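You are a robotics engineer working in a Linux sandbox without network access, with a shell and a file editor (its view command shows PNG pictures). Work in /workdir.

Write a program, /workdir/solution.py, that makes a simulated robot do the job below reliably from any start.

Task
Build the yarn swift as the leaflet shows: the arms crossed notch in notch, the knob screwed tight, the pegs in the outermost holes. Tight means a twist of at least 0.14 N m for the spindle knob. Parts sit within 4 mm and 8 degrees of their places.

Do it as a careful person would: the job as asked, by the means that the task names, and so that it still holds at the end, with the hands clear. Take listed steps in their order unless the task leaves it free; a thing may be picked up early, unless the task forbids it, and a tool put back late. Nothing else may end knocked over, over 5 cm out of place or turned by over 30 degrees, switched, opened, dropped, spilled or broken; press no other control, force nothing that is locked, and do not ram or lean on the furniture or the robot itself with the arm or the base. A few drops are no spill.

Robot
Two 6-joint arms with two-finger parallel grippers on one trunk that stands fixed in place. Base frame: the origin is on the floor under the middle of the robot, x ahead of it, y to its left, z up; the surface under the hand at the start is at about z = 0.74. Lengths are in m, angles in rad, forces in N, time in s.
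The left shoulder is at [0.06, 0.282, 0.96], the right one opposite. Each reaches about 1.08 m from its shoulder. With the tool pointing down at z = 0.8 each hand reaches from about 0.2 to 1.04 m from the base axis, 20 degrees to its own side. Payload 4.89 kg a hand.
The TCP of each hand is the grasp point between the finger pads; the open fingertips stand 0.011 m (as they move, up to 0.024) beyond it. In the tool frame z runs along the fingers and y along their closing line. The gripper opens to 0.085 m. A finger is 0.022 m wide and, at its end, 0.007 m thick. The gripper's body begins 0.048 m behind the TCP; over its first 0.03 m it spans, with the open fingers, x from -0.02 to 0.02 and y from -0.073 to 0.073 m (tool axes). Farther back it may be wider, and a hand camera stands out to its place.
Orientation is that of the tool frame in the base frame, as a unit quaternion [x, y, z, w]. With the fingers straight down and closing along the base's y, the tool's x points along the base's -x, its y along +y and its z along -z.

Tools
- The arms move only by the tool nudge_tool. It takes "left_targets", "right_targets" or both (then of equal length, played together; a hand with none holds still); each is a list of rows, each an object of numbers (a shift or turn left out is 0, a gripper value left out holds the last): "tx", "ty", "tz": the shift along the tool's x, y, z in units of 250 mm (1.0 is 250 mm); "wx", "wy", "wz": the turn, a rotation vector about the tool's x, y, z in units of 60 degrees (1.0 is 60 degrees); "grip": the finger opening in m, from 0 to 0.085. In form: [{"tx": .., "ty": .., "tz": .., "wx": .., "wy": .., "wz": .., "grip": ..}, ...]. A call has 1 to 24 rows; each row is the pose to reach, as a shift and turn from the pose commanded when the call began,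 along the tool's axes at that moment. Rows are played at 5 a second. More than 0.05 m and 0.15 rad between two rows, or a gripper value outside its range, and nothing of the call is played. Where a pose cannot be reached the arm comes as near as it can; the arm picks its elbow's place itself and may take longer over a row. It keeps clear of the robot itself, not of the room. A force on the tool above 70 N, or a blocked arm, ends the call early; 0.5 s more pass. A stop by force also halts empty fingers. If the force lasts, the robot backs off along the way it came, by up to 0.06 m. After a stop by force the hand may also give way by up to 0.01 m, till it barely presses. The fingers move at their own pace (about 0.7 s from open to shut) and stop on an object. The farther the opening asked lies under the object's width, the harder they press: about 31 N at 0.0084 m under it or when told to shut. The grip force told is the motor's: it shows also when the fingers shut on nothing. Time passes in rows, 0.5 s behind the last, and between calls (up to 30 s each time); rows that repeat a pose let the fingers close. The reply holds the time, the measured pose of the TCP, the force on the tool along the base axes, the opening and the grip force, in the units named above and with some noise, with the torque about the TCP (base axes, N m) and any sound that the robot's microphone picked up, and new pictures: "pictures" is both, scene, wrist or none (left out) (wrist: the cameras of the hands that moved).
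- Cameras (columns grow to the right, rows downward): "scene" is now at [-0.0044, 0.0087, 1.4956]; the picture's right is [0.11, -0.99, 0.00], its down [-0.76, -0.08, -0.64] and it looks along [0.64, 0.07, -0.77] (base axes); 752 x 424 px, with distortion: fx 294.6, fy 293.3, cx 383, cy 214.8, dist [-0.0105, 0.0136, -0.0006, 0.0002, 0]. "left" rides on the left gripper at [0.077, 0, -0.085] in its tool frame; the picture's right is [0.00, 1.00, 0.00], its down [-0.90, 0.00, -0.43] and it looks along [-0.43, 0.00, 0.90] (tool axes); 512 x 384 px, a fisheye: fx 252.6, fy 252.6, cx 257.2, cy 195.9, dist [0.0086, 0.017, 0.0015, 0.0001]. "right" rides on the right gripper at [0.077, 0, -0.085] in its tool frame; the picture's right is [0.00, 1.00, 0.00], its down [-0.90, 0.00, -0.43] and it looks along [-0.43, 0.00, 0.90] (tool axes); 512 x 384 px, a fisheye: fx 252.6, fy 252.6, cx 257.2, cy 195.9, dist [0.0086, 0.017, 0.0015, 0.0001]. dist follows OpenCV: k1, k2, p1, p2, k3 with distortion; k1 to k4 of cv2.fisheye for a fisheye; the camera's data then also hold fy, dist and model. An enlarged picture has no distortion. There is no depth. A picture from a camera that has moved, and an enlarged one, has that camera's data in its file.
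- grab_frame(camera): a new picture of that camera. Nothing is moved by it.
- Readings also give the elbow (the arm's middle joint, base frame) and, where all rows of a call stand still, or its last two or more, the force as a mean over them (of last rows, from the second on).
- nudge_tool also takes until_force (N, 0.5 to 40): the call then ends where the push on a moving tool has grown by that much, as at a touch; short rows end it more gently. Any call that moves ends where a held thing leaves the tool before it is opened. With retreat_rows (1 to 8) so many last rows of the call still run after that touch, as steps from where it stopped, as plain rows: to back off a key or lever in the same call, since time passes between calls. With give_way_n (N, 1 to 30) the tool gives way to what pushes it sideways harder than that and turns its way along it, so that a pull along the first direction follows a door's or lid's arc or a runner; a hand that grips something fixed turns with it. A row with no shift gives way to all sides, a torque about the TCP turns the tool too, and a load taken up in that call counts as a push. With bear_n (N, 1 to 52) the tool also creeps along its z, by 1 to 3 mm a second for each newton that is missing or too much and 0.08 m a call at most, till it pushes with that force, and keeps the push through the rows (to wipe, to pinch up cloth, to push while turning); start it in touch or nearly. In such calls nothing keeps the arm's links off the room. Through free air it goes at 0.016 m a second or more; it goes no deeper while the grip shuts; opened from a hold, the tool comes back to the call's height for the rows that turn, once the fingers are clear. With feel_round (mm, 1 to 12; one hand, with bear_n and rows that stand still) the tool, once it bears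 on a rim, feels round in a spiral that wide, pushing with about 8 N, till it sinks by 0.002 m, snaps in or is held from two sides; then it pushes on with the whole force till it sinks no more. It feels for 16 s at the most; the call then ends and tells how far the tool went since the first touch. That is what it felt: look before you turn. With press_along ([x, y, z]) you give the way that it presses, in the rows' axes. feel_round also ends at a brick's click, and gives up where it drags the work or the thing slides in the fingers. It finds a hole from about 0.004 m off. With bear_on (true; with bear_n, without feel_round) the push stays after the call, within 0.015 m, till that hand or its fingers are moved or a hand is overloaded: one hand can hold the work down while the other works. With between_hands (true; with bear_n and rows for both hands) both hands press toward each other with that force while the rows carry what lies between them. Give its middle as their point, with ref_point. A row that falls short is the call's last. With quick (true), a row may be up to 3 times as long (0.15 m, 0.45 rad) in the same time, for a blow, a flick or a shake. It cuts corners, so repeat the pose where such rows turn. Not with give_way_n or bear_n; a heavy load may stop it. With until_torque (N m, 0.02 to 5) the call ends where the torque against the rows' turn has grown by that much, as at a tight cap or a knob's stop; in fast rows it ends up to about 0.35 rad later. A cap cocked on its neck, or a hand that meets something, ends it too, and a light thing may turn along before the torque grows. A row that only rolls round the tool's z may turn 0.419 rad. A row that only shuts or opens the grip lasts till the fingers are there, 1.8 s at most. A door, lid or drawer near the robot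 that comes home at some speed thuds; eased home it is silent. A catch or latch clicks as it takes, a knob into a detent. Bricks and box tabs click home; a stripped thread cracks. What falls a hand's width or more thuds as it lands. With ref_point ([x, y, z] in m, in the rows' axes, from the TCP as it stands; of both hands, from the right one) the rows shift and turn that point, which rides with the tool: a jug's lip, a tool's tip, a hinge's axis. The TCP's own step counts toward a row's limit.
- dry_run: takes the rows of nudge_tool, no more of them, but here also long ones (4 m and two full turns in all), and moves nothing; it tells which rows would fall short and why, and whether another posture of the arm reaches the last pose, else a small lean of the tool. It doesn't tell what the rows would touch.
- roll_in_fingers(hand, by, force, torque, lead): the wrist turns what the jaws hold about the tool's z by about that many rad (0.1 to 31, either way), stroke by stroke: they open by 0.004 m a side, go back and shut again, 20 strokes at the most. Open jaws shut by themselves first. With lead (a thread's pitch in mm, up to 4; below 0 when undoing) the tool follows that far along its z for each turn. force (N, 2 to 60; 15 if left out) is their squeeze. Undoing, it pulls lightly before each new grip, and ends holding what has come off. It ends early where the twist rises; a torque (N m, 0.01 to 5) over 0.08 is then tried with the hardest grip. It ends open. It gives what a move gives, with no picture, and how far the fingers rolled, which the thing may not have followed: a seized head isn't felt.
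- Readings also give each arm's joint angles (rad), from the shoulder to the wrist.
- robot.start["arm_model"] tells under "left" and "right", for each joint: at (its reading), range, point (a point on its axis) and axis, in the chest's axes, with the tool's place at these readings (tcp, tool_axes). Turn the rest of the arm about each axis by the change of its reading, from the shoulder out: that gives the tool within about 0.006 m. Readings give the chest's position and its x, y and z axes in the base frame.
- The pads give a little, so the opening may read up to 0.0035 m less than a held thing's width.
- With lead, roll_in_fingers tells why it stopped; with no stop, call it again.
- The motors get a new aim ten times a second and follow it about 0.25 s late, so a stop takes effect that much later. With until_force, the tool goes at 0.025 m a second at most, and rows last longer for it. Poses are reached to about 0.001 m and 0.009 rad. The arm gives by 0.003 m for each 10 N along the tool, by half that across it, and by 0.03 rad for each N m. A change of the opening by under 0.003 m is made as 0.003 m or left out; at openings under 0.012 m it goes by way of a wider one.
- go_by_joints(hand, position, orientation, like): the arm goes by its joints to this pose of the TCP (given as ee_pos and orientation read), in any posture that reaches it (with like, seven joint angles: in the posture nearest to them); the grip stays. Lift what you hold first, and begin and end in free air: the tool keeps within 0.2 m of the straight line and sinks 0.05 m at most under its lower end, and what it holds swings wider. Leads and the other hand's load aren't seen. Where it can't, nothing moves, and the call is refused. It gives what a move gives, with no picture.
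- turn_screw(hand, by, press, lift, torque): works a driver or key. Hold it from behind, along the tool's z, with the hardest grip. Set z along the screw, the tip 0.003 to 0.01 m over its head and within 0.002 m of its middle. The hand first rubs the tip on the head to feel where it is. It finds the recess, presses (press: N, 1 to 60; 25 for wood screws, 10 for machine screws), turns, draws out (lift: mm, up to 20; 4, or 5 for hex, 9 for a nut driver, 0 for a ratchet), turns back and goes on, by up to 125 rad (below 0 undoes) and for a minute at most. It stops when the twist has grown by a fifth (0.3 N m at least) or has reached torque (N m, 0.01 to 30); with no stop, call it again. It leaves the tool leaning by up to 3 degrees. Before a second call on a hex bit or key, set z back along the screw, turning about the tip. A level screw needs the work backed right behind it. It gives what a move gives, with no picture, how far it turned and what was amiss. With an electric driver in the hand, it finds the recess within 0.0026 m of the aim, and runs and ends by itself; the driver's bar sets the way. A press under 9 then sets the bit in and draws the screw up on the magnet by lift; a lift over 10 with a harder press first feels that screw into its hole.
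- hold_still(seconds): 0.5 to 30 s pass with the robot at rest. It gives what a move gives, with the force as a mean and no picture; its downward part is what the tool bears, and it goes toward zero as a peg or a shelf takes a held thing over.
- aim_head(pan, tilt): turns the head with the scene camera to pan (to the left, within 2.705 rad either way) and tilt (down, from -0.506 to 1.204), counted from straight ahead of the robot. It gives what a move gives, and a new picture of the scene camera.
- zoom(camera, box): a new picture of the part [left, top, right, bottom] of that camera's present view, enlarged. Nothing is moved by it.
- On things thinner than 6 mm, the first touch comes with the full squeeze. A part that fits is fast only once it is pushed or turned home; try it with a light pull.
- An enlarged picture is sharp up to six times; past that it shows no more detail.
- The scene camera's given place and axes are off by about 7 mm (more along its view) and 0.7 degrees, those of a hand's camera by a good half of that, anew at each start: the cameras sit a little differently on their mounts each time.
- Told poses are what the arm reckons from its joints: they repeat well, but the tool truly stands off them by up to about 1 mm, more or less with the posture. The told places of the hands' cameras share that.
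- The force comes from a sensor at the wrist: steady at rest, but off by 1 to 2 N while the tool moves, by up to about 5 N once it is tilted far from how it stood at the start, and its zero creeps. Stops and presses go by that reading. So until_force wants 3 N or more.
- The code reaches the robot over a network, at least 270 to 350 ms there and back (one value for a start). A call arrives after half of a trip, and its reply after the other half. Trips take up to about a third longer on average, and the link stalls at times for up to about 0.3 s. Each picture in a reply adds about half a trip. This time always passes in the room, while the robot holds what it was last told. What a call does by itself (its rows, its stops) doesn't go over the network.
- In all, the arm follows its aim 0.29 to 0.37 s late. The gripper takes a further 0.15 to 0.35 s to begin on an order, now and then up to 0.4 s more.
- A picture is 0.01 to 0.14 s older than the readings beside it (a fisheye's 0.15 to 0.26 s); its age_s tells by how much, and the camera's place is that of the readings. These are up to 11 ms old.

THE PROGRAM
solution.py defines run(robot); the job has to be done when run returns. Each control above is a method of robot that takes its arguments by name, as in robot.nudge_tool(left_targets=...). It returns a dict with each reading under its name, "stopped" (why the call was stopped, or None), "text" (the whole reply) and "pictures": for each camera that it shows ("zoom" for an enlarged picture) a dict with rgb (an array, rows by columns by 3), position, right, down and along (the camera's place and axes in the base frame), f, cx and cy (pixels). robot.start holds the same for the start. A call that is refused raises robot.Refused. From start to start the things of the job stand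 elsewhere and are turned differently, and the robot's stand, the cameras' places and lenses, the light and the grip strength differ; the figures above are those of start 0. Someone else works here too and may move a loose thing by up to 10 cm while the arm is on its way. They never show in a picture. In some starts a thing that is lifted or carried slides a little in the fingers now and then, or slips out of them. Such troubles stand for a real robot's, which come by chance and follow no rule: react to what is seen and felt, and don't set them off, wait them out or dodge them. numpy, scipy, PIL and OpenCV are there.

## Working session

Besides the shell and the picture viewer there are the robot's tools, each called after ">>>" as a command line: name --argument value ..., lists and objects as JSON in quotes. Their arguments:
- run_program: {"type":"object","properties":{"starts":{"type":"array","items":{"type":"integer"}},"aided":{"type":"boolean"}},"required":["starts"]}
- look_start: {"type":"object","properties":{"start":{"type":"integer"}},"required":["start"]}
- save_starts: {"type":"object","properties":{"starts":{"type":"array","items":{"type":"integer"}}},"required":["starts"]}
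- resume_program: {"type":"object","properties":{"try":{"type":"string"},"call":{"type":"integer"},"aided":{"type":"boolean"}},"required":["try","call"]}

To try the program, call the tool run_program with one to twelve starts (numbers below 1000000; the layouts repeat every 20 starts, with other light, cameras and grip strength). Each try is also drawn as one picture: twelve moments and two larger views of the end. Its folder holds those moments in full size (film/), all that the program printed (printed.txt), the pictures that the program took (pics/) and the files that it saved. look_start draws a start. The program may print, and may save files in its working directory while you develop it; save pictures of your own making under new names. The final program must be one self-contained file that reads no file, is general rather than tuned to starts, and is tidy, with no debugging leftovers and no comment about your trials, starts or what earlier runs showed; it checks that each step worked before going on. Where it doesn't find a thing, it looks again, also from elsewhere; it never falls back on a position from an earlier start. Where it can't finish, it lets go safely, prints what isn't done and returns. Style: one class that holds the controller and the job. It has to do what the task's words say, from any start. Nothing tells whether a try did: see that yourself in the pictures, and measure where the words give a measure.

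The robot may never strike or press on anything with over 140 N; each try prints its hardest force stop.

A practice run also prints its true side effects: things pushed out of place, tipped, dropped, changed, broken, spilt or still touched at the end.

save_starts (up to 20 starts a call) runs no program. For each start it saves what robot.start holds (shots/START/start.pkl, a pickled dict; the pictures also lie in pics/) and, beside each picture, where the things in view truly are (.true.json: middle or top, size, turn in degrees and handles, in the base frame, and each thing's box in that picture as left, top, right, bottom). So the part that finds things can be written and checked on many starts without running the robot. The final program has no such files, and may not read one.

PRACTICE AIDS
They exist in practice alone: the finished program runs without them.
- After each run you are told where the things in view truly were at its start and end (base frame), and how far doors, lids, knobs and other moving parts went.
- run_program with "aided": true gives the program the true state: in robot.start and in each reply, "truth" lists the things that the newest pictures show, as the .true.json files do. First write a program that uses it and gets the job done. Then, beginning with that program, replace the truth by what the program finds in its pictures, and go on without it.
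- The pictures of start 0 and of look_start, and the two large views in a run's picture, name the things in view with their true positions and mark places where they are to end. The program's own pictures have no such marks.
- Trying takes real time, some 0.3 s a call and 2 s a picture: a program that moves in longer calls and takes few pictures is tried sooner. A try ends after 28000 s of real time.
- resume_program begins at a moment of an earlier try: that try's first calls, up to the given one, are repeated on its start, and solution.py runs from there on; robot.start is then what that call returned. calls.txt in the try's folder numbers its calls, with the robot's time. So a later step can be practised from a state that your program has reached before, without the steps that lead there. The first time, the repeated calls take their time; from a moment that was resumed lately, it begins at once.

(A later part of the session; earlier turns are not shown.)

```bash
cd /workdir && cat vis.py
```

```text
from collections import namedtuple
from functools import lru_cache, partial
from itertools import combinations, product

import cv2
import numpy as np
from scipy.optimize import least_squares
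from scipy.spatial.transform import Rotation

MM = 0.001
UP = np.array([0.0, 0.0, 1.0])

# Half sections of the turned parts: (radius, height) in mm.
SECTIONS = {
    "foot": [(0, 0), (80, 0), (80, 14), (72, 22), (4, 22), (4, 101), (4, 112.5), (3, 114), (0, 114)],
    "tip": [(0, -13), (4, -13), (4, -1.5), (3, 0), (0, 0)],
    "hole": [(0, 0), (4.3, 0)],
    "column": [(6.5, 0), (20, 0), (20, 45), (6.5, 45), (4.5, 43), (4.5, 2)],
    "ring": [(5.5, 0), (24, 0), (24, 8), (5.5, 8), (4.5, 7), (4.5, 1)],
    "collar": [(5.5, 0), (14, 0), (14, 8), (5.5, 8), (4.5, 7), (4.5, 1)],
    "knob": [(5.5, 0), (11, 0), (11, 6), (18, 6), (18, 15), (17, 20), (0, 24), (0, 16), (4, 16), (4, 1.5)],
    "peg": [(0, 0), (3, 0), (4, 1.5), (4, 16), (10, 16), (10, 22), (6, 22), (6, 86), (4, 88), (0, 88)],
    "roller": [(8, 0), (16, 0), (16, 5), (10.5, 5), (10.5, 49), (16, 49), (16, 54), (8, 54), (6.5, 52.5), (6.5, 1.5)],
}
ARM_HALF_LENGTH, ARM_HALF_WIDTH, ARM_HEIGHT, NOTCH_HALF = 0.18, 0.013, 0.018, 0.0134
ARM_HOLES = np.array([-0.165, -0.135, -0.105, 0.105, 0.135, 0.165])
# Short stretches of an arm: the arm, the stretch's origin on it, and how far it reaches either way.
STRETCHES = {
    "arm end": ("upper arm", np.array([ARM_HOLES[-1], 0, ARM_HEIGHT]), 0.04),
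    "notch": ("lower arm", np.zeros(3), 0.03),
}

Shot = namedtuple("Shot", "rgb tensor field free camera focal centre bend")
Sighting = namedtuple("Sighting", "pose support")


def frame(position=(0, 0, 0), rotation=np.eye(3)):
    pose = np.eye(4)
    pose[:3, :3], pose[:3, 3] = rotation, position
    return pose


def turn(vector):
    return Rotation.from_rotvec(vector).as_matrix()


def apply(pose, points):
    return np.asarray(points) @ pose[:3, :3].T + pose[:3, 3]


def unit(vectors):
    return vectors / np.maximum(np.linalg.norm(vectors, axis=-1, keepdims=True), 1e-12)


def stepped(pose, step):
    """The pose shifted by step[:3] and turned about its own origin by step[3:], in base axes."""
    return frame(pose[:3, 3] + step[:3], turn(step[3:]) @ pose[:3, :3])


def project(shot, points):
    local = (points - shot.camera[:3, 3]) @ shot.camera[:3, :3]
    if shot.bend is None:
        scale = 1 / np.maximum(local[..., 2], 1e-3)
    else:
        radius = np.maximum(np.hypot(local[..., 0], local[..., 1]), 1e-9)
        angle = np.arctan2(radius, local[..., 2])
        scale = angle * np.polyval([*shot.bend[::-1], 1], angle ** 2) / radius
    return local[..., :2] * scale[..., None] * shot.focal + shot.centre


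def sample(image, pixels, mode=cv2.INTER_LINEAR):
    """Values of an image at pixel positions of shape (rows, columns, 2); zero outside."""
    return cv2.remap(image, np.ascontiguousarray(pixels, np.float32), None, mode)


def edge_maps(rgb):
    """The colour structure tensor, and the edge direction (doubled angle) weighted by its clarity."""
    lab = cv2.GaussianBlur(cv2.cvtColor(rgb.astype(np.float32) / 255, cv2.COLOR_RGB2Lab), (0, 0), 0.9)
    across, along = (cv2.Scharr(lab, -1, *order, scale=1 / 32) for order in ((1, 0), (0, 1)))
    tensor = np.dstack([(across ** 2).sum(2), (across * along).sum(2), (along ** 2).sum(2)])
    energy = tensor[..., 0] + tensor[..., 2]
    floor = 3 * np.percentile(energy, 40) + 0.5
    field = np.dstack([tensor[..., 0] - tensor[..., 2], 2 * tensor[..., 1]]) / (energy + floor)[..., None]
    return tensor, field.astype(np.float32)


def shrunk(shot, factor):
    rgb = cv2.resize(shot.rgb, None, fx=1 / factor, fy=1 / factor, interpolation=cv2.INTER_AREA)
    free = cv2.resize(shot.free, rgb.shape[1::-1], interpolation=cv2.INTER_NEAREST)
    return Shot(rgb, *edge_maps(rgb), free, shot.camera, shot.focal / factor,
                (shot.centre + 0.5) / factor - 0.5, shot.bend)


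@lru_cache(None)
def section_mask(kind):
    """The inside of a turned part in tenths of a millimetre, a little shrunk so that grazing rays pass."""
    corners = np.round(np.array(SECTIONS[kind]) * 10 + [0, 300]).astype(np.int32)
    mask = np.zeros(corners.max(0)[::-1] + 10, np.uint8)
    cv2.fillPoly(mask, [corners], 1)
    return cv2.erode(mask, np.ones((5, 5), np.uint8))


def inside(kind, points):
    if kind in SECTIONS:
        place = np.stack([np.hypot(points[..., 0], points[..., 1]), points[..., 2] + 0.03], -1) * 1e4
        return sample(section_mask(kind), place, cv2.INTER_NEAREST) > 0
    x, y, z = np.moveaxis(np.abs(points - [0, 0, ARM_HEIGHT / 2]), -1, 0) + 0.2 * MM
    toward_notch = (points[..., 2] - ARM_HEIGHT / 2) * (1 if kind == "lower arm" else -1)
    notch = (x < NOTCH_HALF + 0.4 * MM) & (toward_notch > -0.2 * MM)
    return (x < ARM_HALF_LENGTH) & (y < ARM_HALF_WIDTH) & (z < ARM_HEIGHT / 2) & ~notch


def circle(radius, centre, spacing):
    angles = np.linspace(0, 2 * np.pi, int(np.clip(2 * np.pi * radius / spacing, 12, 120)), endpoint=False)
    outward = np.c_[np.cos(angles), np.sin(angles), 0 * angles]
    return centre + radius * outward, np.cross(UP, outward)


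def line(start, end, spacing):
    start, end = np.array(start, float), np.array(end, float)
    count = int(np.clip(np.linalg.norm(end - start) / spacing, 1, 120))
    share = (np.arange(count)[:, None] + 0.5) / count
    return start + share * (end - start), np.tile(unit(end - start), (count, 1))


def turned_edges(kind, eye, spacing):
    corners = np.array(SECTIONS[kind]) * MM
    for (r0, z0), (r1, z1) in zip(corners, np.roll(corners, -1, 0)):
        if r0 > 0:
            yield circle(r0, [0, 0, z0], spacing)
        if z1 > z0:
            cosine = (r0 + (r1 - r0) / (z1 - z0) * (eye[2] - z0)) / max(np.hypot(*eye[:2]), 1e-6)
            for side in (-1, 1) if abs(cosine) < 1 else ():
                angle = np.arctan2(eye[1], eye[0]) + side * np.arccos(cosine)
                outward = np.array([np.cos(angle), np.sin(angle), 0])
                yield line(r0 * outward + z0 * UP, r1 * outward + z1 * UP, spacing)


def arm_edges(kind, spacing):
    flat, notched = (0, ARM_HEIGHT) if kind == "lower arm" else (ARM_HEIGHT, 0)
    half = [(ARM_HALF_LENGTH, flat), (ARM_HALF_LENGTH, notched), (NOTCH_HALF, notched), (NOTCH_HALF, ARM_HEIGHT / 2)]
    side = half + [(-x, z) for x, z in half[::-1]]
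    for (x0, z0), (x1, z1) in zip(side, side[1:] + side[:1]):
        yield line((x0, -ARM_HALF_WIDTH, z0), (x0, ARM_HALF_WIDTH, z0), spacing)
        for y in (-ARM_HALF_WIDTH, ARM_HALF_WIDTH):
            yield line((x0, y, z0), (x1, y, z1), 2 * spacing)
    for x in ARM_HOLES:
        for z in (flat, notched):
            yield circle(4.3 * MM, [x, 0, z], spacing / 2)
    for z in (flat, ARM_HEIGHT / 2):
        yield circle(4.8 * MM, [0, 0, z], spacing / 2)


def outline(shot, kind, pose, gap=3.0):
    """Points about gap pixels apart on the part's edges that face the camera, and their tangents (base frame)."""
    spacing = gap * np.linalg.norm(pose[:3, 3] - shot.camera[:3, 3]) / shot.focal[0]
    kind, origin, reach = STRETCHES.get(kind, (kind, np.zeros(3), np.inf))
    pose = pose @ frame(-origin)
    eye = apply(np.linalg.inv(pose), shot.camera[:3, 3])
    pieces = turned_edges(kind, eye, spacing) if kind in SECTIONS else arm_edges(kind, spacing)
    points, tangents = (np.vstack(part) for part in zip(*pieces))
    near = np.abs(points[:, 0] - origin[0]) < reach
    points, tangents = points[near], tangents[near]
    march = np.geomspace(0.6 * MM, 0.11, 48)
    seen = ~inside(kind, points[:, None] + march[:, None] * unit(eye - points)[:, None]).any(1)
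    return apply(pose, points[seen]), tangents[seen] @ pose[:3, :3].T


def image_edges(shot, points, tangents):
    """Pixels and unit normals of edge points, and which of them lie in the usable part of the picture."""
    pixels = project(shot, points)
    along = unit(project(shot, points + 1e-4 * tangents) - pixels)
    usable = sample(shot.free, pixels[None], cv2.INTER_NEAREST)[0] > 0
    return pixels, np.c_[-along[:, 1], along[:, 0]], usable


def doubled(normals):
    return np.c_[normals[:, 0] ** 2 - normals[:, 1] ** 2, 2 * normals[:, 0] * normals[:, 1]]


def nearest_edges(shot, pixels, normals, window):
    """For each point the offset along its normal to the likeliest edge, and how clear that edge is."""
    offsets = np.arange(-window - 1, window + 1.1, 0.5)
    places = pixels[:, None] + offsets[:, None] * normals[:, None]
    weights = np.c_[normals[:, 0] ** 2, 2 * normals[:, 0] * normals[:, 1], normals[:, 1] ** 2]
    strength = np.sqrt(np.maximum((sample(shot.tensor, places, cv2.INTER_CUBIC) * weights[:, None]).sum(2), 0))
    clarity = (sample(shot.field, places) * doubled(normals)[:, None]).sum(2)[:, 1:-1]
    before, here, after = strength[:, :-2], strength[:, 1:-1], strength[:, 2:]
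    clarity = np.where((here > before) & (here >= after), np.maximum(clarity, 0), 0)
    best = np.arange(len(pixels)), (clarity * here ** 0.3 * np.exp(-0.5 * (offsets[1:-1] / window) ** 2)).argmax(1)
    shift = 0.25 * (after[best] - before[best]) / np.maximum(2 * here[best] - before[best] - after[best], 1e-6)
    return offsets[1:-1][best[1]] + np.clip(shift, -0.25, 0.25), clarity[best]


def match(shot, kind, pose, window):
    """Model points, the picture's edge pixels that belong to them, their normals and their clarity."""
    points, tangents = outline(shot, kind, pose)
    pixels, normals, usable = image_edges(shot, points, tangents)
    if usable.sum() < 12:
        return None
    offsets, clarity = nearest_edges(shot, pixels[usable], normals[usable], window)
    return points[usable], pixels[usable] + offsets[:, None] * normals[usable], normals[usable], clarity


def fit(shot, kind, prior, spread, start=None, windows=(5, 3, 2, 1.5)):
    """Refines a pose on the edges; spread says how far each of its six values may lie from the prior."""
    step = np.zeros(6) if start is None else np.array(start, float)
    for window in windows:
        pose = stepped(prior, step)
        found = match(shot, kind, pose, window)
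        if found is None:
            return Sighting(pose, 0.0)
        points, targets, normals, clarity = found
        pixels = project(shot, points)
        misses = ((targets - pixels) * normals).sum(1)
        pull = np.stack([((project(shot, points + 1e-5 * axis) - pixels) * normals).sum(1) * 1e5
                         for axis in np.eye(3)], 1)
        slopes = np.c_[pull, np.cross(points - pose[:3, 3], pull)]
        stiffness = np.diag(1 / np.maximum(spread, 1e-6) ** 2)
        change = np.zeros(6)
        for scale in (window, window / 2, window / 3, window / 4):
            weights = clarity / (1 + ((misses - slopes @ change) / scale) ** 2) ** 2 * min(1, 60 / len(points))
            change = np.linalg.solve((slopes.T * weights) @ slopes + stiffness,
                                     (slopes.T * weights) @ misses - stiffness @ step)
        step += change
    support = np.mean((np.abs(misses - slopes @ change) < 1.0) & (clarity > 0.4))
    return Sighting(stepped(prior, step), float(support))


def both_ways(shot, kind, pose):
    """Like a fit's support, but the edges across the part count as much as those along it, however few they are."""
    found = match(shot, kind, pose, 1.5)
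    if found is None:
        return 0.0
    points, targets, normals, clarity = found
    confirmed = (np.linalg.norm(targets - project(shot, points), axis=1) < 1.0) & (clarity > 0.4)
    along = doubled(normals) @ doubled(normals).mean(0) > 0
    return float(np.sqrt(np.prod([confirmed[group].sum() / max(group.sum(), 1) for group in (along, ~along)])))


def scan(shot, kind, pose, shifts):
    """How well the part's edges lie on the picture's for each small shift of the pose."""
    points, tangents = outline(shot, kind, pose, gap=4.0)
    keep = np.unique(np.linspace(0, len(points) - 1, 110).astype(int))
    pixels, normals, _ = image_edges(shot, points[keep], tangents[keep])
    slopes = (project(shot, points[keep] + MM * np.eye(3)[:, None]) - pixels).reshape(3, -1) / MM
    pixels = (np.float32(shifts) @ np.float32(slopes) + np.float32(pixels).ravel()).reshape(len(shifts), -1, 2)
    usable = sample(shot.free, pixels, cv2.INTER_NEAREST).sum(1)
    response = sample(shot.field, pixels).reshape(len(shifts), -1) @ np.float32(doubled(normals)).ravel()
    return response / np.maximum(usable, 0.4 * len(keep))


def peaks(shot, kind, prior, radius, count):
    """The sideways shifts of the prior, up to radius, at which the part's edges lie best on the picture's."""
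    shot = shot._replace(field=shot.field * shot.free[..., None])
    pitch = 1.5 * np.linalg.norm(prior[:3, 3] - shot.camera[:3, 3]) / shot.focal[0]
    steps = np.arange(-int(radius / pitch), int(radius / pitch) + 1) * pitch
    scores = np.zeros((len(steps), len(steps)), np.float32)
    cells = np.array_split(np.arange(len(steps)), int(np.ceil(2 * radius / 0.05)))
    for rows in cells:
        for columns in cells:
            shifts = np.stack(np.meshgrid(steps[rows], steps[columns], [0], indexing="ij"), -1).reshape(-1, 3)
            middle = shifts.mean(0)
            scores[np.ix_(rows, columns)] = scan(shot, kind, frame(middle) @ prior,
                                                 shifts - middle).reshape(len(rows), -1)
    tops = np.argwhere(scores == cv2.dilate(scores, np.ones((7, 7), np.uint8)))
    return np.array([[*steps[top], 0] for top in sorted(tops, key=lambda top: -scores[tuple(top)])[:count]])


def search(shot, kind, prior, radius, spread, count=3):
    """The best fitting poses within radius of the prior, sideways; the best comes first."""
    pixel = np.linalg.norm(prior[:3, 3] - shot.camera[:3, 3]) / shot.focal[0]
    factor = int(np.clip(round(np.clip(radius / 100, 0.6 * MM, 1.1 * MM) / pixel), 1, 6))
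    coarse = shrunk(shot, factor) if factor > 1 else shot
    found = []
    for shift in peaks(coarse, kind, prior, radius, count):
        seen = fit(coarse, kind, prior, spread, np.r_[shift, 0, 0, 0], (3, 2, 1.5))
        if factor > 1:
            step = np.r_[seen.pose[:3, 3] - prior[:3, 3],
                         Rotation.from_matrix(seen.pose[:3, :3] @ prior[:3, :3].T).as_rotvec()]
            seen = fit(shot, kind, prior, spread, step, (factor + 1, 3, 2, 1.5))
        found.append(seen)
    return sorted(found, key=lambda seen: -seen.support)


def arms_by_holes(shot, centre):
    """Rough poses of the arms around centre (a point at about the height of their tops), from their rows of holes."""
    holes = centre + peaks(shot, "hole", frame(centre), 0.3, 60)
    eye, poses = shot.camera[:3, 3], []
    for first, second in combinations(holes, 2):
        scale = 2 * ARM_HOLES[-1] / np.linalg.norm(first - second)
        row = (first + second) / 2 + ARM_HOLES[:, None] * unit(first - second) / scale
        if abs(scale - 1) < 0.09 and np.sum(np.linalg.norm(row[:, None] - holes, axis=2).min(1) < 0.0035) >= 5:
            middle = eye + scale * (row.mean(0) - eye) - ARM_HEIGHT * UP
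            poses.append(frame(middle, turn(np.arctan2(*(first - second)[1::-1]) * UP)))
    return poses
```

```bash
cd /workdir && sed -n 1,520p ctl.py
```

```text
from vis import *
#BEGIN
SIDES = {"left": 1, "right": -1}
OTHER = {"left": "right", "right": "left", "lower arm": "upper arm", "upper arm": "lower arm"}
TOOL_DOWN = np.diag([-1.0, 1.0, -1.0])
CAMERA_MOUNT = frame((0.077, 0, -0.085), Rotation.from_matrix(
    [[0, -0.9027, -0.4302], [1, 0, 0], [0, -0.4302, 0.9027]]).as_matrix())
WIDE_OPEN, SPARE = 0.085, 0.012
WORK_MIDDLE, MEETING_POINT = np.array([0.65, 0.0, 0.74]), np.array([0.6, 0.0, 1.07])
FOOT_HEIGHT, SPINDLE_HEIGHT, TRAY_FLOOR, SLEEPER_TOP, TENON = 0.022, 0.114, 0.005, 0.013, 0.016
KNOB_HOME, THREAD_LEAD, TWIST_AIM, TWIST_LEAST = 0.1015, 1.25, 0.2, 0.16
PATCH = 0.14

# hold: the fingertips' height over the part's bottom; level: that bottom's height over the bench once it is put on;
# slack: how far short of that it may be let go; falls: the angles at which it can come to rest when it has toppled.
Part = namedtuple("Part", "count width height hold level slack falls")
PARTS = {
    "column": Part(1, 0.040, 0.045, 0.022, 0.022, 0.01, [np.pi / 2]),
    "ring": Part(1, 0.048, 0.008, 0.0015, 0.067, 0.01, [0.35]),
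    "lower arm": Part(1, 0.026, 0.018, 0.002, 0.075, 0.0025, [np.pi / 2]),
    "upper arm": Part(1, 0.026, 0.018, 0.002, 0.075, 0.0025, [np.pi / 2]),
    "collar": Part(1, 0.028, 0.008, 0.0015, 0.093, 0.01, [0.5]),
    "knob": Part(1, 0.036, 0.024, 0.004, 0.109, 0.0025, [np.pi / 2 + 0.15, np.pi]),
    "peg": Part(4, 0.012, 0.088, 0.060, 0.077, 0.0, [np.pi / 2 + 0.06, 0.5]),
    "roller": Part(4, 0.032, 0.054, 0.036, 0.099, 0.01, [np.pi / 2]),
}
# Where a lying part is pinched so that the other hand finds room on it: (height along its axis, width there).
WAISTS = {"column": [(0.008, 0.040)], "knob": [(0.011, 0.036)], "peg": [(0.038, 0.012), (0.005, 0.008)],
          "roller": [(0.018, 0.021)]}
ALIKE_AT_BOTH_ENDS = ("column", "ring", "collar", "roller")

Loose = namedtuple("Loose", "kind pose support")
Grasp = namedtuple("Grasp", "part tool width cost")
Held = namedtuple("Held", "hand kind grip origin")


def pointing_down(yaw=0.0, tilt=0.0, roll=0.0):
    """The tool pointing down; at yaw 0 its camera is on the robot's side, and a tilt points it outward."""
    return turn(yaw * UP) @ turn([roll, -tilt, 0]) @ TOOL_DOWN


def swing(start, goal):
    """The least turn that brings one direction into another."""
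    return Rotation.align_vectors([goal], [start])[0].as_matrix()


def heading(pose):
    return np.arctan2(pose[1, 0], pose[0, 0])


def wrapped(angle, period=2 * np.pi):
    return (angle + period / 2) % period - period / 2


def step_between(start, goal):
    """The shift and turn, along the start's own axes, that lead to the goal."""
    change = np.linalg.inv(start) @ goal
    return np.r_[change[:3, 3], Rotation.from_matrix(change[:3, :3]).as_rotvec()]


def raised(pose, height):
    return frame(height * UP) @ pose


def apart(first, second):
    """The distance between points along the bench."""
    return np.linalg.norm((first - second)[..., :2], axis=-1)


def shoulder(hand):
    return np.array([0.06, SIDES[hand] * 0.42, 0.96])


def bearing(hand, point):
    """The direction of the plane in which the arm lies when its wrist is over the point."""
    way = point - shoulder(hand)
    return np.arctan2(way[1], way[0]) + SIDES[hand] * np.arcsin(0.134 / max(np.hypot(*way[:2]), 0.134))


def spin(hand, tool):
    """How far the wrist's last joint is turned from its middle."""
    _, _, z, w = Rotation.from_matrix(pointing_down(bearing(hand, tool[:3, 3])).T @ tool[:3, :3]).as_quat()
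    return wrapped(2 * np.arctan2(z, w))


def reachable(hand, tool):
    """Whether upper arm and forearm span the way to the wrist, and the last joint turns far enough."""
    wrist = apply(tool, (0, 0, -0.242))
    normal, way = turn(bearing(hand, wrist) * UP)[:, 1], wrist - shoulder(hand)
    span = way - normal * (normal @ way) - 0.1 * unit(np.cross(tool[:3, 2], normal))
    return 0.2 < np.linalg.norm(span) < 0.805 and abs(spin(hand, tool)) < 3.0


def leaned(hand, tool):
    """The tool pose, pointed outward by as little as brings it within the arm's reach."""
    across = turn(bearing(hand, tool[:3, 3]) * UP)[:, 1]
    poses = (stepped(tool, np.r_[0, 0, 0, -angle * across]) for angle in np.arange(0, 0.45, 0.05))
    return next((pose for pose in poses if reachable(hand, pose)), tool)


def fingertip(opening):
    """How far the fingertips stand beyond the TCP."""
    return 0.0243 - 0.058 + np.sqrt(0.058 ** 2 - (opening / 2 - 0.0052) ** 2)


def gripper_boxes(opening):
    """The gripper as boxes (lowest corner, highest corner) in the tool frame."""
    gap, tip = opening / 2, fingertip(opening)
    finger = np.array([[(-0.011, gap, tip - 0.040), (0.011, gap + 0.0075, tip)],
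                       [(-0.008, gap, tip - 0.040), (0.008, gap + 0.015, tip - 0.006)],
                       [(-0.020, gap, tip - 0.066), (0.020, gap + 0.031, tip - 0.038)],
                       [(-0.020, 0, -0.090), (0.020, 0.075, tip - 0.065)]])
    return np.vstack([finger, np.sort(finger * [1, -1, 1], axis=1)])


def hand_boxes(opening):
    """The gripper's boxes and one for the wrist with its camera."""
    return np.vstack([gripper_boxes(opening), [[(-0.062, -0.04, -0.2), (0.105, 0.04, -0.074)]]])


def corners_of(box):
    return np.stack(np.meshgrid(*np.transpose(box)), -1).reshape(-1, 3)


def filled(box, spacing=0.004):
    axes = [np.linspace(low, high, 2 + int((high - low) / spacing)) for low, high in np.transpose(box)]
    return np.stack(np.meshgrid(*axes), -1).reshape(-1, 3)


def lowest(tool, opening):
    """The height of the hand's lowest corner."""
    return apply(tool, np.vstack([corners_of(box) for box in hand_boxes(opening)]))[:, 2].min()


def room(grasp, points):
    """The least distance between the hand, opened for the grasp, and these points."""
    boxes, local = hand_boxes(grasp.width + SPARE), apply(np.linalg.inv(grasp.tool), points)[:, None]
    gaps = np.maximum(np.maximum(boxes[:, 0] - local, local - boxes[:, 1]), 0)
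    return np.linalg.norm(gaps, axis=2).min(initial=0.012)


@lru_cache(None)
def surface(kind):
    """Points all over the part, in its own frame."""
    if kind not in SECTIONS:
        return filled([(-ARM_HALF_LENGTH, -ARM_HALF_WIDTH, 0), (ARM_HALF_LENGTH, ARM_HALF_WIDTH, ARM_HEIGHT)], 0.006)
    corners = np.array(SECTIONS[kind]) * MM
    profile = np.vstack([corners, *(line((r0, 0, z0), (r1, 0, z1), 0.005)[0][:, ::2]
                                    for (r0, z0), (r1, z1) in zip(corners, corners[1:]))])
    return np.vstack([circle(radius, height * UP, 0.004)[0] for radius, height in profile])


def body(kind, pose):
    """The points of the part where the hand works on it: of an arm, only those of its middle."""
    points = surface(kind)
    return apply(pose, points[np.abs(points[:, 0]) < 0.045] if "arm" in kind else points)


def middle_of(kind, pose):
    return apply(pose, PARTS[kind].height / 2 * UP)


def flipped(kind, pose):
    """The pose turned upside down in its place; either arm, turned so, is the other arm."""
    return pose @ frame(PARTS[kind].height * UP, turn([np.pi, 0, 0]))


def resting(kind, rotation, spot):
    """The pose in which the part, turned like this, rests on the spot."""
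    pose = frame(rotation=rotation)
    return frame(spot - np.r_[middle_of(kind, pose)[:2], body(kind, pose)[:, 2].min()], rotation)


def grasp_pose(kind, pose, yaw, tilt=0.0):
    """The tool on a standing turned part, in line with its axis or tilted away from it."""
    part, rotation = PARTS[kind], swing(UP, pose[:3, 2]) @ pointing_down(yaw, tilt)
    return frame(apply(pose, (part.hold + 0.014) * UP) + rotation[:, 2] * (0.014 - fingertip(part.width)), rotation)


def pinches(pose, point, up, camera_side, width, depth, cost=0.0):
    """Grasps that come down against up, centred or a little aside, and bring the fingertips depth beyond the point."""
    rotation = np.c_[camera_side, np.cross(camera_side, up), -up]
    tool = frame(point + (fingertip(width) - depth) * up, rotation)
    return [Grasp(pose, tool @ frame((0, aside, 0)), width, cost + 1.1 * abs(aside)) for aside in (0, -0.004, 0.004)]


def arm_grasps(kind, pose):
    part = PARTS[kind]
    flat = abs(pose[2, 2]) > 0.7
    face, width, height = (pose[:3, 2], part.width, part.height) if flat else (pose[:3, 1], part.height, part.width)
    up, full = face * np.sign(face[2]), part.height - part.hold
    for along, offset, depth in product((pose[:3, 0], -pose[:3, 0]), (0.035, 0.07), (full, 0.011, 0.007)):
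        point = middle_of(kind, pose) + height / 2 * up - offset * along
        yield from pinches(pose, point, up, along, width, depth, 1.3 * (full - depth) + offset / 9)


def lying_grasps(kind, pose):
    axis = pose[:3, 2]
    side = unit(np.cross(axis, UP))
    up = np.cross(side, axis)
    for rank, (height, width) in enumerate(WAISTS.get(kind, ())):
        yield from pinches(pose, apply(pose, height * UP), up, -axis, width, 0.006, 0.005 * rank)
    if kind in ALIKE_AT_BOTH_ENDS:
        yield from pinches(pose, middle_of(kind, pose), up, side, PARTS[kind].height, 0.008, 0.005)


def grasps(kind, pose, tilt):
    """The ways to take the part from above as it stands or lies; a cost counts like that much less room."""
    if "arm" in kind:
        return arm_grasps(kind, pose)
    ends = [pose, flipped(kind, pose)]
    if abs(pose[2, 2]) < 0.7:
        return [grasp for end in ends[:1 + (kind in ALIKE_AT_BOTH_ENDS)] for grasp in lying_grasps(kind, end)]
    upright = max(ends, key=lambda end: end[2, 2])
    return [Grasp(upright if kind in ALIKE_AT_BOTH_ENDS else pose, grasp_pose(kind, upright, yaw, tilt),
                  PARTS[kind].width, 0.0) for yaw in np.radians(np.arange(-180, 180, 5))]


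def just_above(kind, grasp):
    """The grasp's tool pose, raised till the open fingers clear the part."""
    return raised(grasp.tool, body(kind, grasp.part)[:, 2].max() + 0.004 - lowest(grasp.tool, grasp.width))


def mask_out(shot, points, margin=1.5 * MM):
    """Marks the hull of these points as not to be used in the picture."""
    hull = cv2.convexHull(np.clip(project(shot, points), -3000, 3000).round().astype(np.int32))
    cv2.fillPoly(shot.free, [hull], 0)
    cv2.polylines(shot.free, [hull], True, 0, 1 + int(2 * margin * shot.focal[0] / 0.11))


def share_in_view(shot, points):
    return sample(shot.free, project(shot, points)[None], cv2.INTER_NEAREST).mean()


def make_shot(picture, camera):
    rgb = picture["rgb"]
    centre = np.array([picture["cx"], picture["cy"]])
    bend = np.array(picture["dist"]) if picture.get("model") == "fisheye" else None
    free = np.zeros(rgb.shape[:2], np.uint8)
    free[3:-3, 3:-3] = 1
    if bend is not None:
        rows, columns = np.indices(free.shape)
        free[np.hypot(columns - centre[0], rows - centre[1]) > 1.1 * picture["f"]] = 0
    focal = np.array([picture["f"], picture.get("fy", picture["f"])])
    return Shot(rgb, *edge_maps(rgb), free, camera, focal, centre, bend)


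def picture_axes(picture):
    return Rotation.from_matrix(np.array([picture[key] for key in ("right", "down", "along")]).T).as_matrix()


def leeway(sideways, height, tilt=0.0, yaw=0.0):
    return np.array([sideways, sideways, height, tilt, tilt, yaw])


def best_of(sightings):
    return max(sightings, key=lambda seen: seen.support)


def unless_beaten(expected, rivals):
    """The expected sighting, unless one of the rivals fits the picture much better."""
    if expected.support > 0.75:
        return expected
    rival = best_of(rivals)
    note("  rival", expected, rival)
    return rival if rival.support > expected.support + 0.2 else expected


def close_up(shot, kind, pose, radius):
    """A loose part near this pose in an enlarged picture; a level one may also have come to rest askew."""
    askew = leeway(0.005, 0.005, 0.1, 0.05)
    rivals = (search(shot, kind, raised(pose, rise), radius + 0.004, askew)[0] for rise in (-0.007, 0, 0.007, 0.014))
    if pose[2, 2] < 0.9999:
        return best_of(rivals)
    return unless_beaten(search(shot, kind, pose, radius, leeway(0.005, 0.003, 0, 0.03 * ("arm" in kind)))[0], rivals)


class SwiftBuilder:
    def __init__(self, robot):
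        self.robot = robot
        self.troubles = (RuntimeError, robot.Refused)
        self.reading = dict(robot.start)
        self.offset = {hand: np.zeros(3) for hand in SIDES}
        self.aim = {hand: self.tool(hand) for hand in SIDES}
        self.mount = {hand: CAMERA_MOUNT for hand in SIDES}
        self.hand = "right"
        self.held = None
        self.foot = WORK_MIDDLE
        self.cross = -np.pi / 2
        self.loose = []
        self.placed = []
        self.phantoms = []
        self.fixtures = np.zeros((0, 3))

    def wanted(self, kind):
        """How many parts of this kind are still to be put on."""
        return PARTS[kind].count - sum(kind == done for done, _ in self.placed)

    def obstacles(self, loose):
        """The kinds and poses of the parts that are put on, and of these loose ones."""
        return [(kind, self.seat(kind, end)) for kind, end in self.placed] + [thing[:2] for thing in loose]

    # ---- moving

    def call(self, control, **arguments):
        reply = getattr(self.robot, control)(**arguments)
        self.reading.update(reply)
        return reply

    def tool(self, hand):
        rotation = Rotation.from_quat(self.reading[hand + "_orientation"]).as_matrix()
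        return frame(self.reading[hand + "_ee_pos"] + self.offset[hand], rotation)

    def opening(self, hand):
        return self.reading[hand + "_gripper_width"]

    def play(self, hand, steps, grip=None, **options):
        """Plays rows (shifts and turns along the tool's axes); True if they ended at the touch that was asked for."""
        rows = [dict(zip(("tx", "ty", "tz", "wx", "wy", "wz"), np.r_[step[:3] / 0.25, step[3:] * 3 / np.pi].tolist()))
                for step in steps]
        if grip is not None:
            rows = [dict(row, grip=float(grip)) for row in rows]
        stopped = self.call("nudge_tool", **{hand + "_targets": rows}, **options)["stopped"]
        aim, tool = self.aim[hand] @ frame(steps[-1][:3], turn(steps[-1][3:])), self.tool(hand)
        touched = stopped is not None and "as much as was asked" in stopped
        if touched:
            way = unit(aim[:3, 3] - self.aim[hand][:3, 3])
            aim[:3, 3] += way * (way @ (tool[:3, 3] - aim[:3, 3]))
        lag = step_between(aim, tool)
        if stopped and not touched or np.linalg.norm(lag[:3]) > 0.005 or np.linalg.norm(lag[3:]) > 0.02:
            note("resync", lag * 1e3, tool[:3, 3] * 1e3)
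            aim = tool
        self.aim[hand] = aim
        if self.held and (self.opening(self.held.hand) < 0.003 or "left the tool" in (stopped or "")):
            kind, spot, self.held = self.held.kind, self.tool(self.held.hand)[:2, 3], None
            self.loose.append(Loose(kind, frame((*spot, self.foot[2])), 0.0))
            raise RuntimeError("the %s has left the fingers" % kind)
        if stopped and not touched:
            raise RuntimeError(stopped)
        return touched

    def move(self, hand, goal, grip=None):
        step = step_between(self.aim[hand], goal)
        count = int(np.ceil(1.5 * max(np.linalg.norm(step[:3]) / 0.045, np.linalg.norm(step[3:]) / 0.14, 0.1)))
        if count > 23:
            self.move(hand, frame(apply(self.aim[hand], step[:3] / 2), self.aim[hand][:3, :3] @ turn(step[3:] / 2)), grip)
            self.move(hand, goal, grip)
            return
        share = np.append(np.arange(1, count + 1) / count, 1)
        self.play(hand, (share ** 2 * (3 - 2 * share))[:, None] * step, grip)
        if np.linalg.norm(self.tool(hand)[:3, 3] - goal[:3, 3]) > 0.01:
            raise RuntimeError("the %s arm fell short of a pose" % hand)
        self.aim[hand][:3, 3] += 0.5 * (self.tool(hand)[:3, 3] - self.aim[hand][:3, 3])

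    def overhead(self, tool, held=None):
        """The tool pose, raised if need be so that the hand and what it holds clear everything on the bench."""
        skyline = SPINDLE_HEIGHT if self.wanted("peg") == 4 else PARTS["peg"].level + PARTS["peg"].height
        bottom = lowest(tool, 0.01)
        if held:
            bottom = min(bottom, apply(tool @ held.grip, surface(held.kind))[:, 2].min())
        return raised(tool, max(self.foot[2] + skyline + 0.012 - bottom, 0))

    def load(self, hand):
        return self.held if self.held and self.held.hand == hand else None

    def rise(self, hand):
        over = self.overhead(self.aim[hand], self.load(hand))
        if over[2, 3] > self.aim[hand][2, 3] + 2 * MM:
            self.move(hand, leaned(hand, over))

    def travel(self, hand, goal, grip=None):
        """Goes up, across and down, and turns the wrist the way round that its last joint allows."""
        self.rise(hand)
        here, over = self.aim[hand][:3, 3].copy(), self.overhead(goal, self.load(hand))
        spins = [spin(hand, pose) for pose in (self.aim[hand], over)]
        if np.ptp(spins) > 2:
            self.move(hand, frame(here, pointing_down(bearing(hand, here) - np.mean(spins))))
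        self.move(hand, leaned(hand, over), grip)
        if over[2, 3] > goal[2, 3]:
            self.move(hand, goal)

    def view_from(self, hand, goal):
        """Goes with open fingers to this pose, or as near to it as the arm reaches."""
        inward = unit((shoulder(hand) - goal[:3, 3]) * [1, 1, 0])
        poses = [frame(way * inward) @ goal for way in np.arange(0, 0.3, 0.01)]
        self.travel(hand, next((pose for pose in poses if reachable(hand, self.overhead(pose))), goal), WIDE_OPEN)

    def lower(self, hand, depth, slow_first=0.0, slow_last=0.005, force=5.0, sway=0.0):
        """Lowers the hand by depth or to a touch; True if it touched. It goes slowly over the first and the last
        stretch, and with a sway it circles on the way, so that a part finds into its hole."""
        slow_first, slow_last = min(slow_first, depth / 2), min(slow_last, depth / 2)
        between = np.linspace(slow_first, depth - slow_last, max(5, int(depth / 0.04) + 2))[1:]
        marks = np.unique(np.r_[np.arange(MM, slow_first, MM), between, depth - np.arange(0, slow_last, MM)].round(5))
        rows = np.arange(len(marks))
        radii = sway * np.interp(rows, [1, 3, rows[-1] - 3, rows[-1]], [0, 1, 0.7, 0])
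        shifts = np.c_[radii * np.cos(rows), radii * np.sin(rows), -marks] @ self.aim[hand][:3, :3]
        return self.play(hand, np.c_[shifts, 0 * shifts], until_force=force)

    def jiggle(self, hand, radius):
        """Bears lightly on the held part and circles, so that it drops in where it has caught on an edge."""
        angles = np.linspace(0, 18, 24)
        radii = radius * np.interp(angles, [0, 6, 16, 18], [0.4, 1, 1, 0])
        self.play(hand, np.c_[radii * np.cos(angles), radii * np.sin(angles), np.zeros((24, 4))], bear_n=4.0)
        self.aim[hand] = self.tool(hand)

    def set_grip(self, hand, opening):
        self.play(hand, np.zeros((2, 6)), min(opening, WIDE_OPEN))

    def park(self, hand):
        goal = frame(self.foot + [-0.05, SIDES[hand] * 0.4, 0.28], pointing_down())
        if np.linalg.norm(step_between(self.aim[hand], goal)) > 0.03:
            self.travel(hand, goal)

    def take_over(self, hand):
        """Makes this the working hand, with the other one out of its way."""
        self.hand = hand
        self.park(OTHER[hand])
        return hand

    def hand_for(self, point):
        """The hand on the point's side of the foot; in the middle the working hand will do."""
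        side = point[1] - self.foot[1]
        return self.take_over(self.hand if abs(side) < 0.1 else "left" if side > 0 else "right")

    # ---- looking

    def look(self, hand, at=None, margin=0.01):
        """A picture from a hand's camera: the whole view, or enlarged around the points at."""
        if at is None:
            picture = self.call("grab_frame", camera=hand)["pictures"][hand]
        else:
            lens = self.robot.start["pictures"][hand]
            camera = self.tool(hand) @ self.mount[hand]
            pixels = project(Shot(*[None] * 4, camera, lens["f"], [lens["cx"], lens["cy"]], lens["dist"]), at)
            border = margin * lens["f"] / np.linalg.norm(at - camera[:3, 3], axis=1).min()
            middle, half = (pixels.min(0) + pixels.max(0)) / 2, max(np.ptp(pixels, axis=0).max() / 2 + border, 45)
            box = np.clip(np.r_[middle - half, middle + half], 0, lens["rgb"].shape[1::-1] * 2)
            picture = self.call("zoom", camera=hand, box=[int(side) for side in box])["pictures"]["zoom"]
        tool = frame(self.tool(hand)[:3, 3], picture_axes(picture) @ CAMERA_MOUNT[:3, :3].T)
        shot = make_shot(picture, tool @ self.mount[hand])
        for box in gripper_boxes(self.opening(hand)):
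            mask_out(shot, apply(tool, corners_of(box)))
        return shot

    def spot_foot(self, picture):
        shot = make_shot(picture, frame(picture["position"], picture_axes(picture)))
        seen = search(shot, "foot", frame(WORK_MIDDLE), 0.35, leeway(0.3, 0.002), 4)[0]
        note("spot", seen)
        if seen.support > 0.45:
            self.foot = seen.pose[:3, 3]
        return seen.support > 0.45

    def find_foot(self):
        """Finds the foot roughly with the head's camera, if need be with the hands aside and the head turned."""
        if self.spot_foot(self.call("grab_frame", camera="scene")["pictures"]["scene"]):
            return
        for hand in SIDES:
            self.travel(hand, frame((0.5, SIDES[hand] * 0.55, 1.1), pointing_down()))
        for pan, tilt in ((0, 0.9), (0.3, 0.8), (-0.3, 0.8), (0, 1.1)):
            if self.spot_foot(self.call("aim_head", pan=pan, tilt=tilt)["pictures"]["scene"]):
                return
        raise RuntimeError("the foot is not to be seen")

    def calibrate(self, hand):
        """Finds how the hand's camera sits on its mount from several views of the foot; gives the foot's place."""
        views = [(0, 0, 0, 0), (0, -0.4, 0, 0.015), (0, 0.45, 0, -0.015), (1.4, 0, 0, 0.03),
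                 (0, 0, 0.35, 0), (0, 0, -0.35, 0), (-1.4, 0, 0, -0.03)]
        marks = np.array([FOOT_HEIGHT * UP, SPINDLE_HEIGHT * UP])
        spread, shots, foot, mount = leeway(0.02, 0.02, 0.02), [], self.foot, self.mount[hand]
        self.take_over(hand)
        azimuth = np.arctan2(*(foot - shoulder(hand))[1::-1])
        for yaw, tilt, roll, aside in views:
            rotations = [pointing_down(azimuth + yaw, share * tilt, share * roll) for share in (1, 0.7, 0.4, 0)]
            poses = [frame(foot + marks[1] - rotation @ [0.015, aside, 0.055], rotation) for rotation in rotations]
            self.view_from(hand, next((pose for pose in poses if reachable(hand, pose)), poses[-1]))
            shots.append(self.look(hand, apply(frame(foot), surface("foot")), 0.012 if shots else 0.03))
            if len(shots) == 1:
                first = best_of(search(shots[0], "foot", frame(foot + rise * UP), 0.06, spread)[0]
                                for rise in np.linspace(-0.014, 0.014, 5))
                if first.support < 0.45:
                    raise RuntimeError("the foot is not where it was seen")
                foot = first.pose[:3, 3]
        tools = [shot.camera @ np.linalg.inv(mount) for shot in shots]

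        def misses(values, seen):
            errors = [apply(tool @ stepped(CAMERA_MOUNT, values[:6]), points) - values[6:] - marks
                      for tool, points in zip(tools, seen)]
            return np.r_[np.ravel(errors) / (0.3 * MM), values[:6] / np.repeat([0.005, 0.008], 3)]

        for radius, rises in ((0.015, (-0.006, 0, 0.006)), (0.003, (0,))):
            sighted = []
            for tool, shot in zip(tools, shots):
                shot = shot._replace(camera=tool @ mount)
                found = best_of(search(shot, "foot", frame(foot + rise * UP), radius, spread, 2)[0] for rise in rises)
                sighted.append(apply(np.linalg.inv(shot.camera) @ found.pose, marks))
            solved = least_squares(misses, np.r_[np.zeros(6), foot], loss="soft_l1", x_scale=MM, args=(sighted,))
            mount, foot = stepped(CAMERA_MOUNT, solved.x[:6]), solved.x[6:]
        worst = np.abs(solved.fun[:-6]).reshape(len(views), -1).max(1) * 0.3 * MM
        note("mount", solved.x * 1e3, worst * 1e3)
        if np.sum(worst > MM) > 1:
            raise RuntimeError("the views of the foot don't agree")
        self.mount[hand] = mount
        return foot

    def get_bearings(self):
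        """Finds the foot, calibrates both hand cameras on it and makes both arms reckon alike."""
        self.find_foot()
        self.foot = self.calibrate("right")
        foot = self.calibrate("left")
        if np.linalg.norm(self.foot - foot) > 0.004:
            self.foot = foot
        self.offset["left"] = self.offset["left"] + self.foot - foot
        self.aim["left"][:3, 3] += self.foot - foot

    def look_down_on(self, point):
        hand = self.hand_for(point)
        self.view_from(hand, frame((point[0] + 0.017, point[1], self.foot[2] + 0.255), pointing_down()))
        return hand

    def known(self, kind, pose):
```

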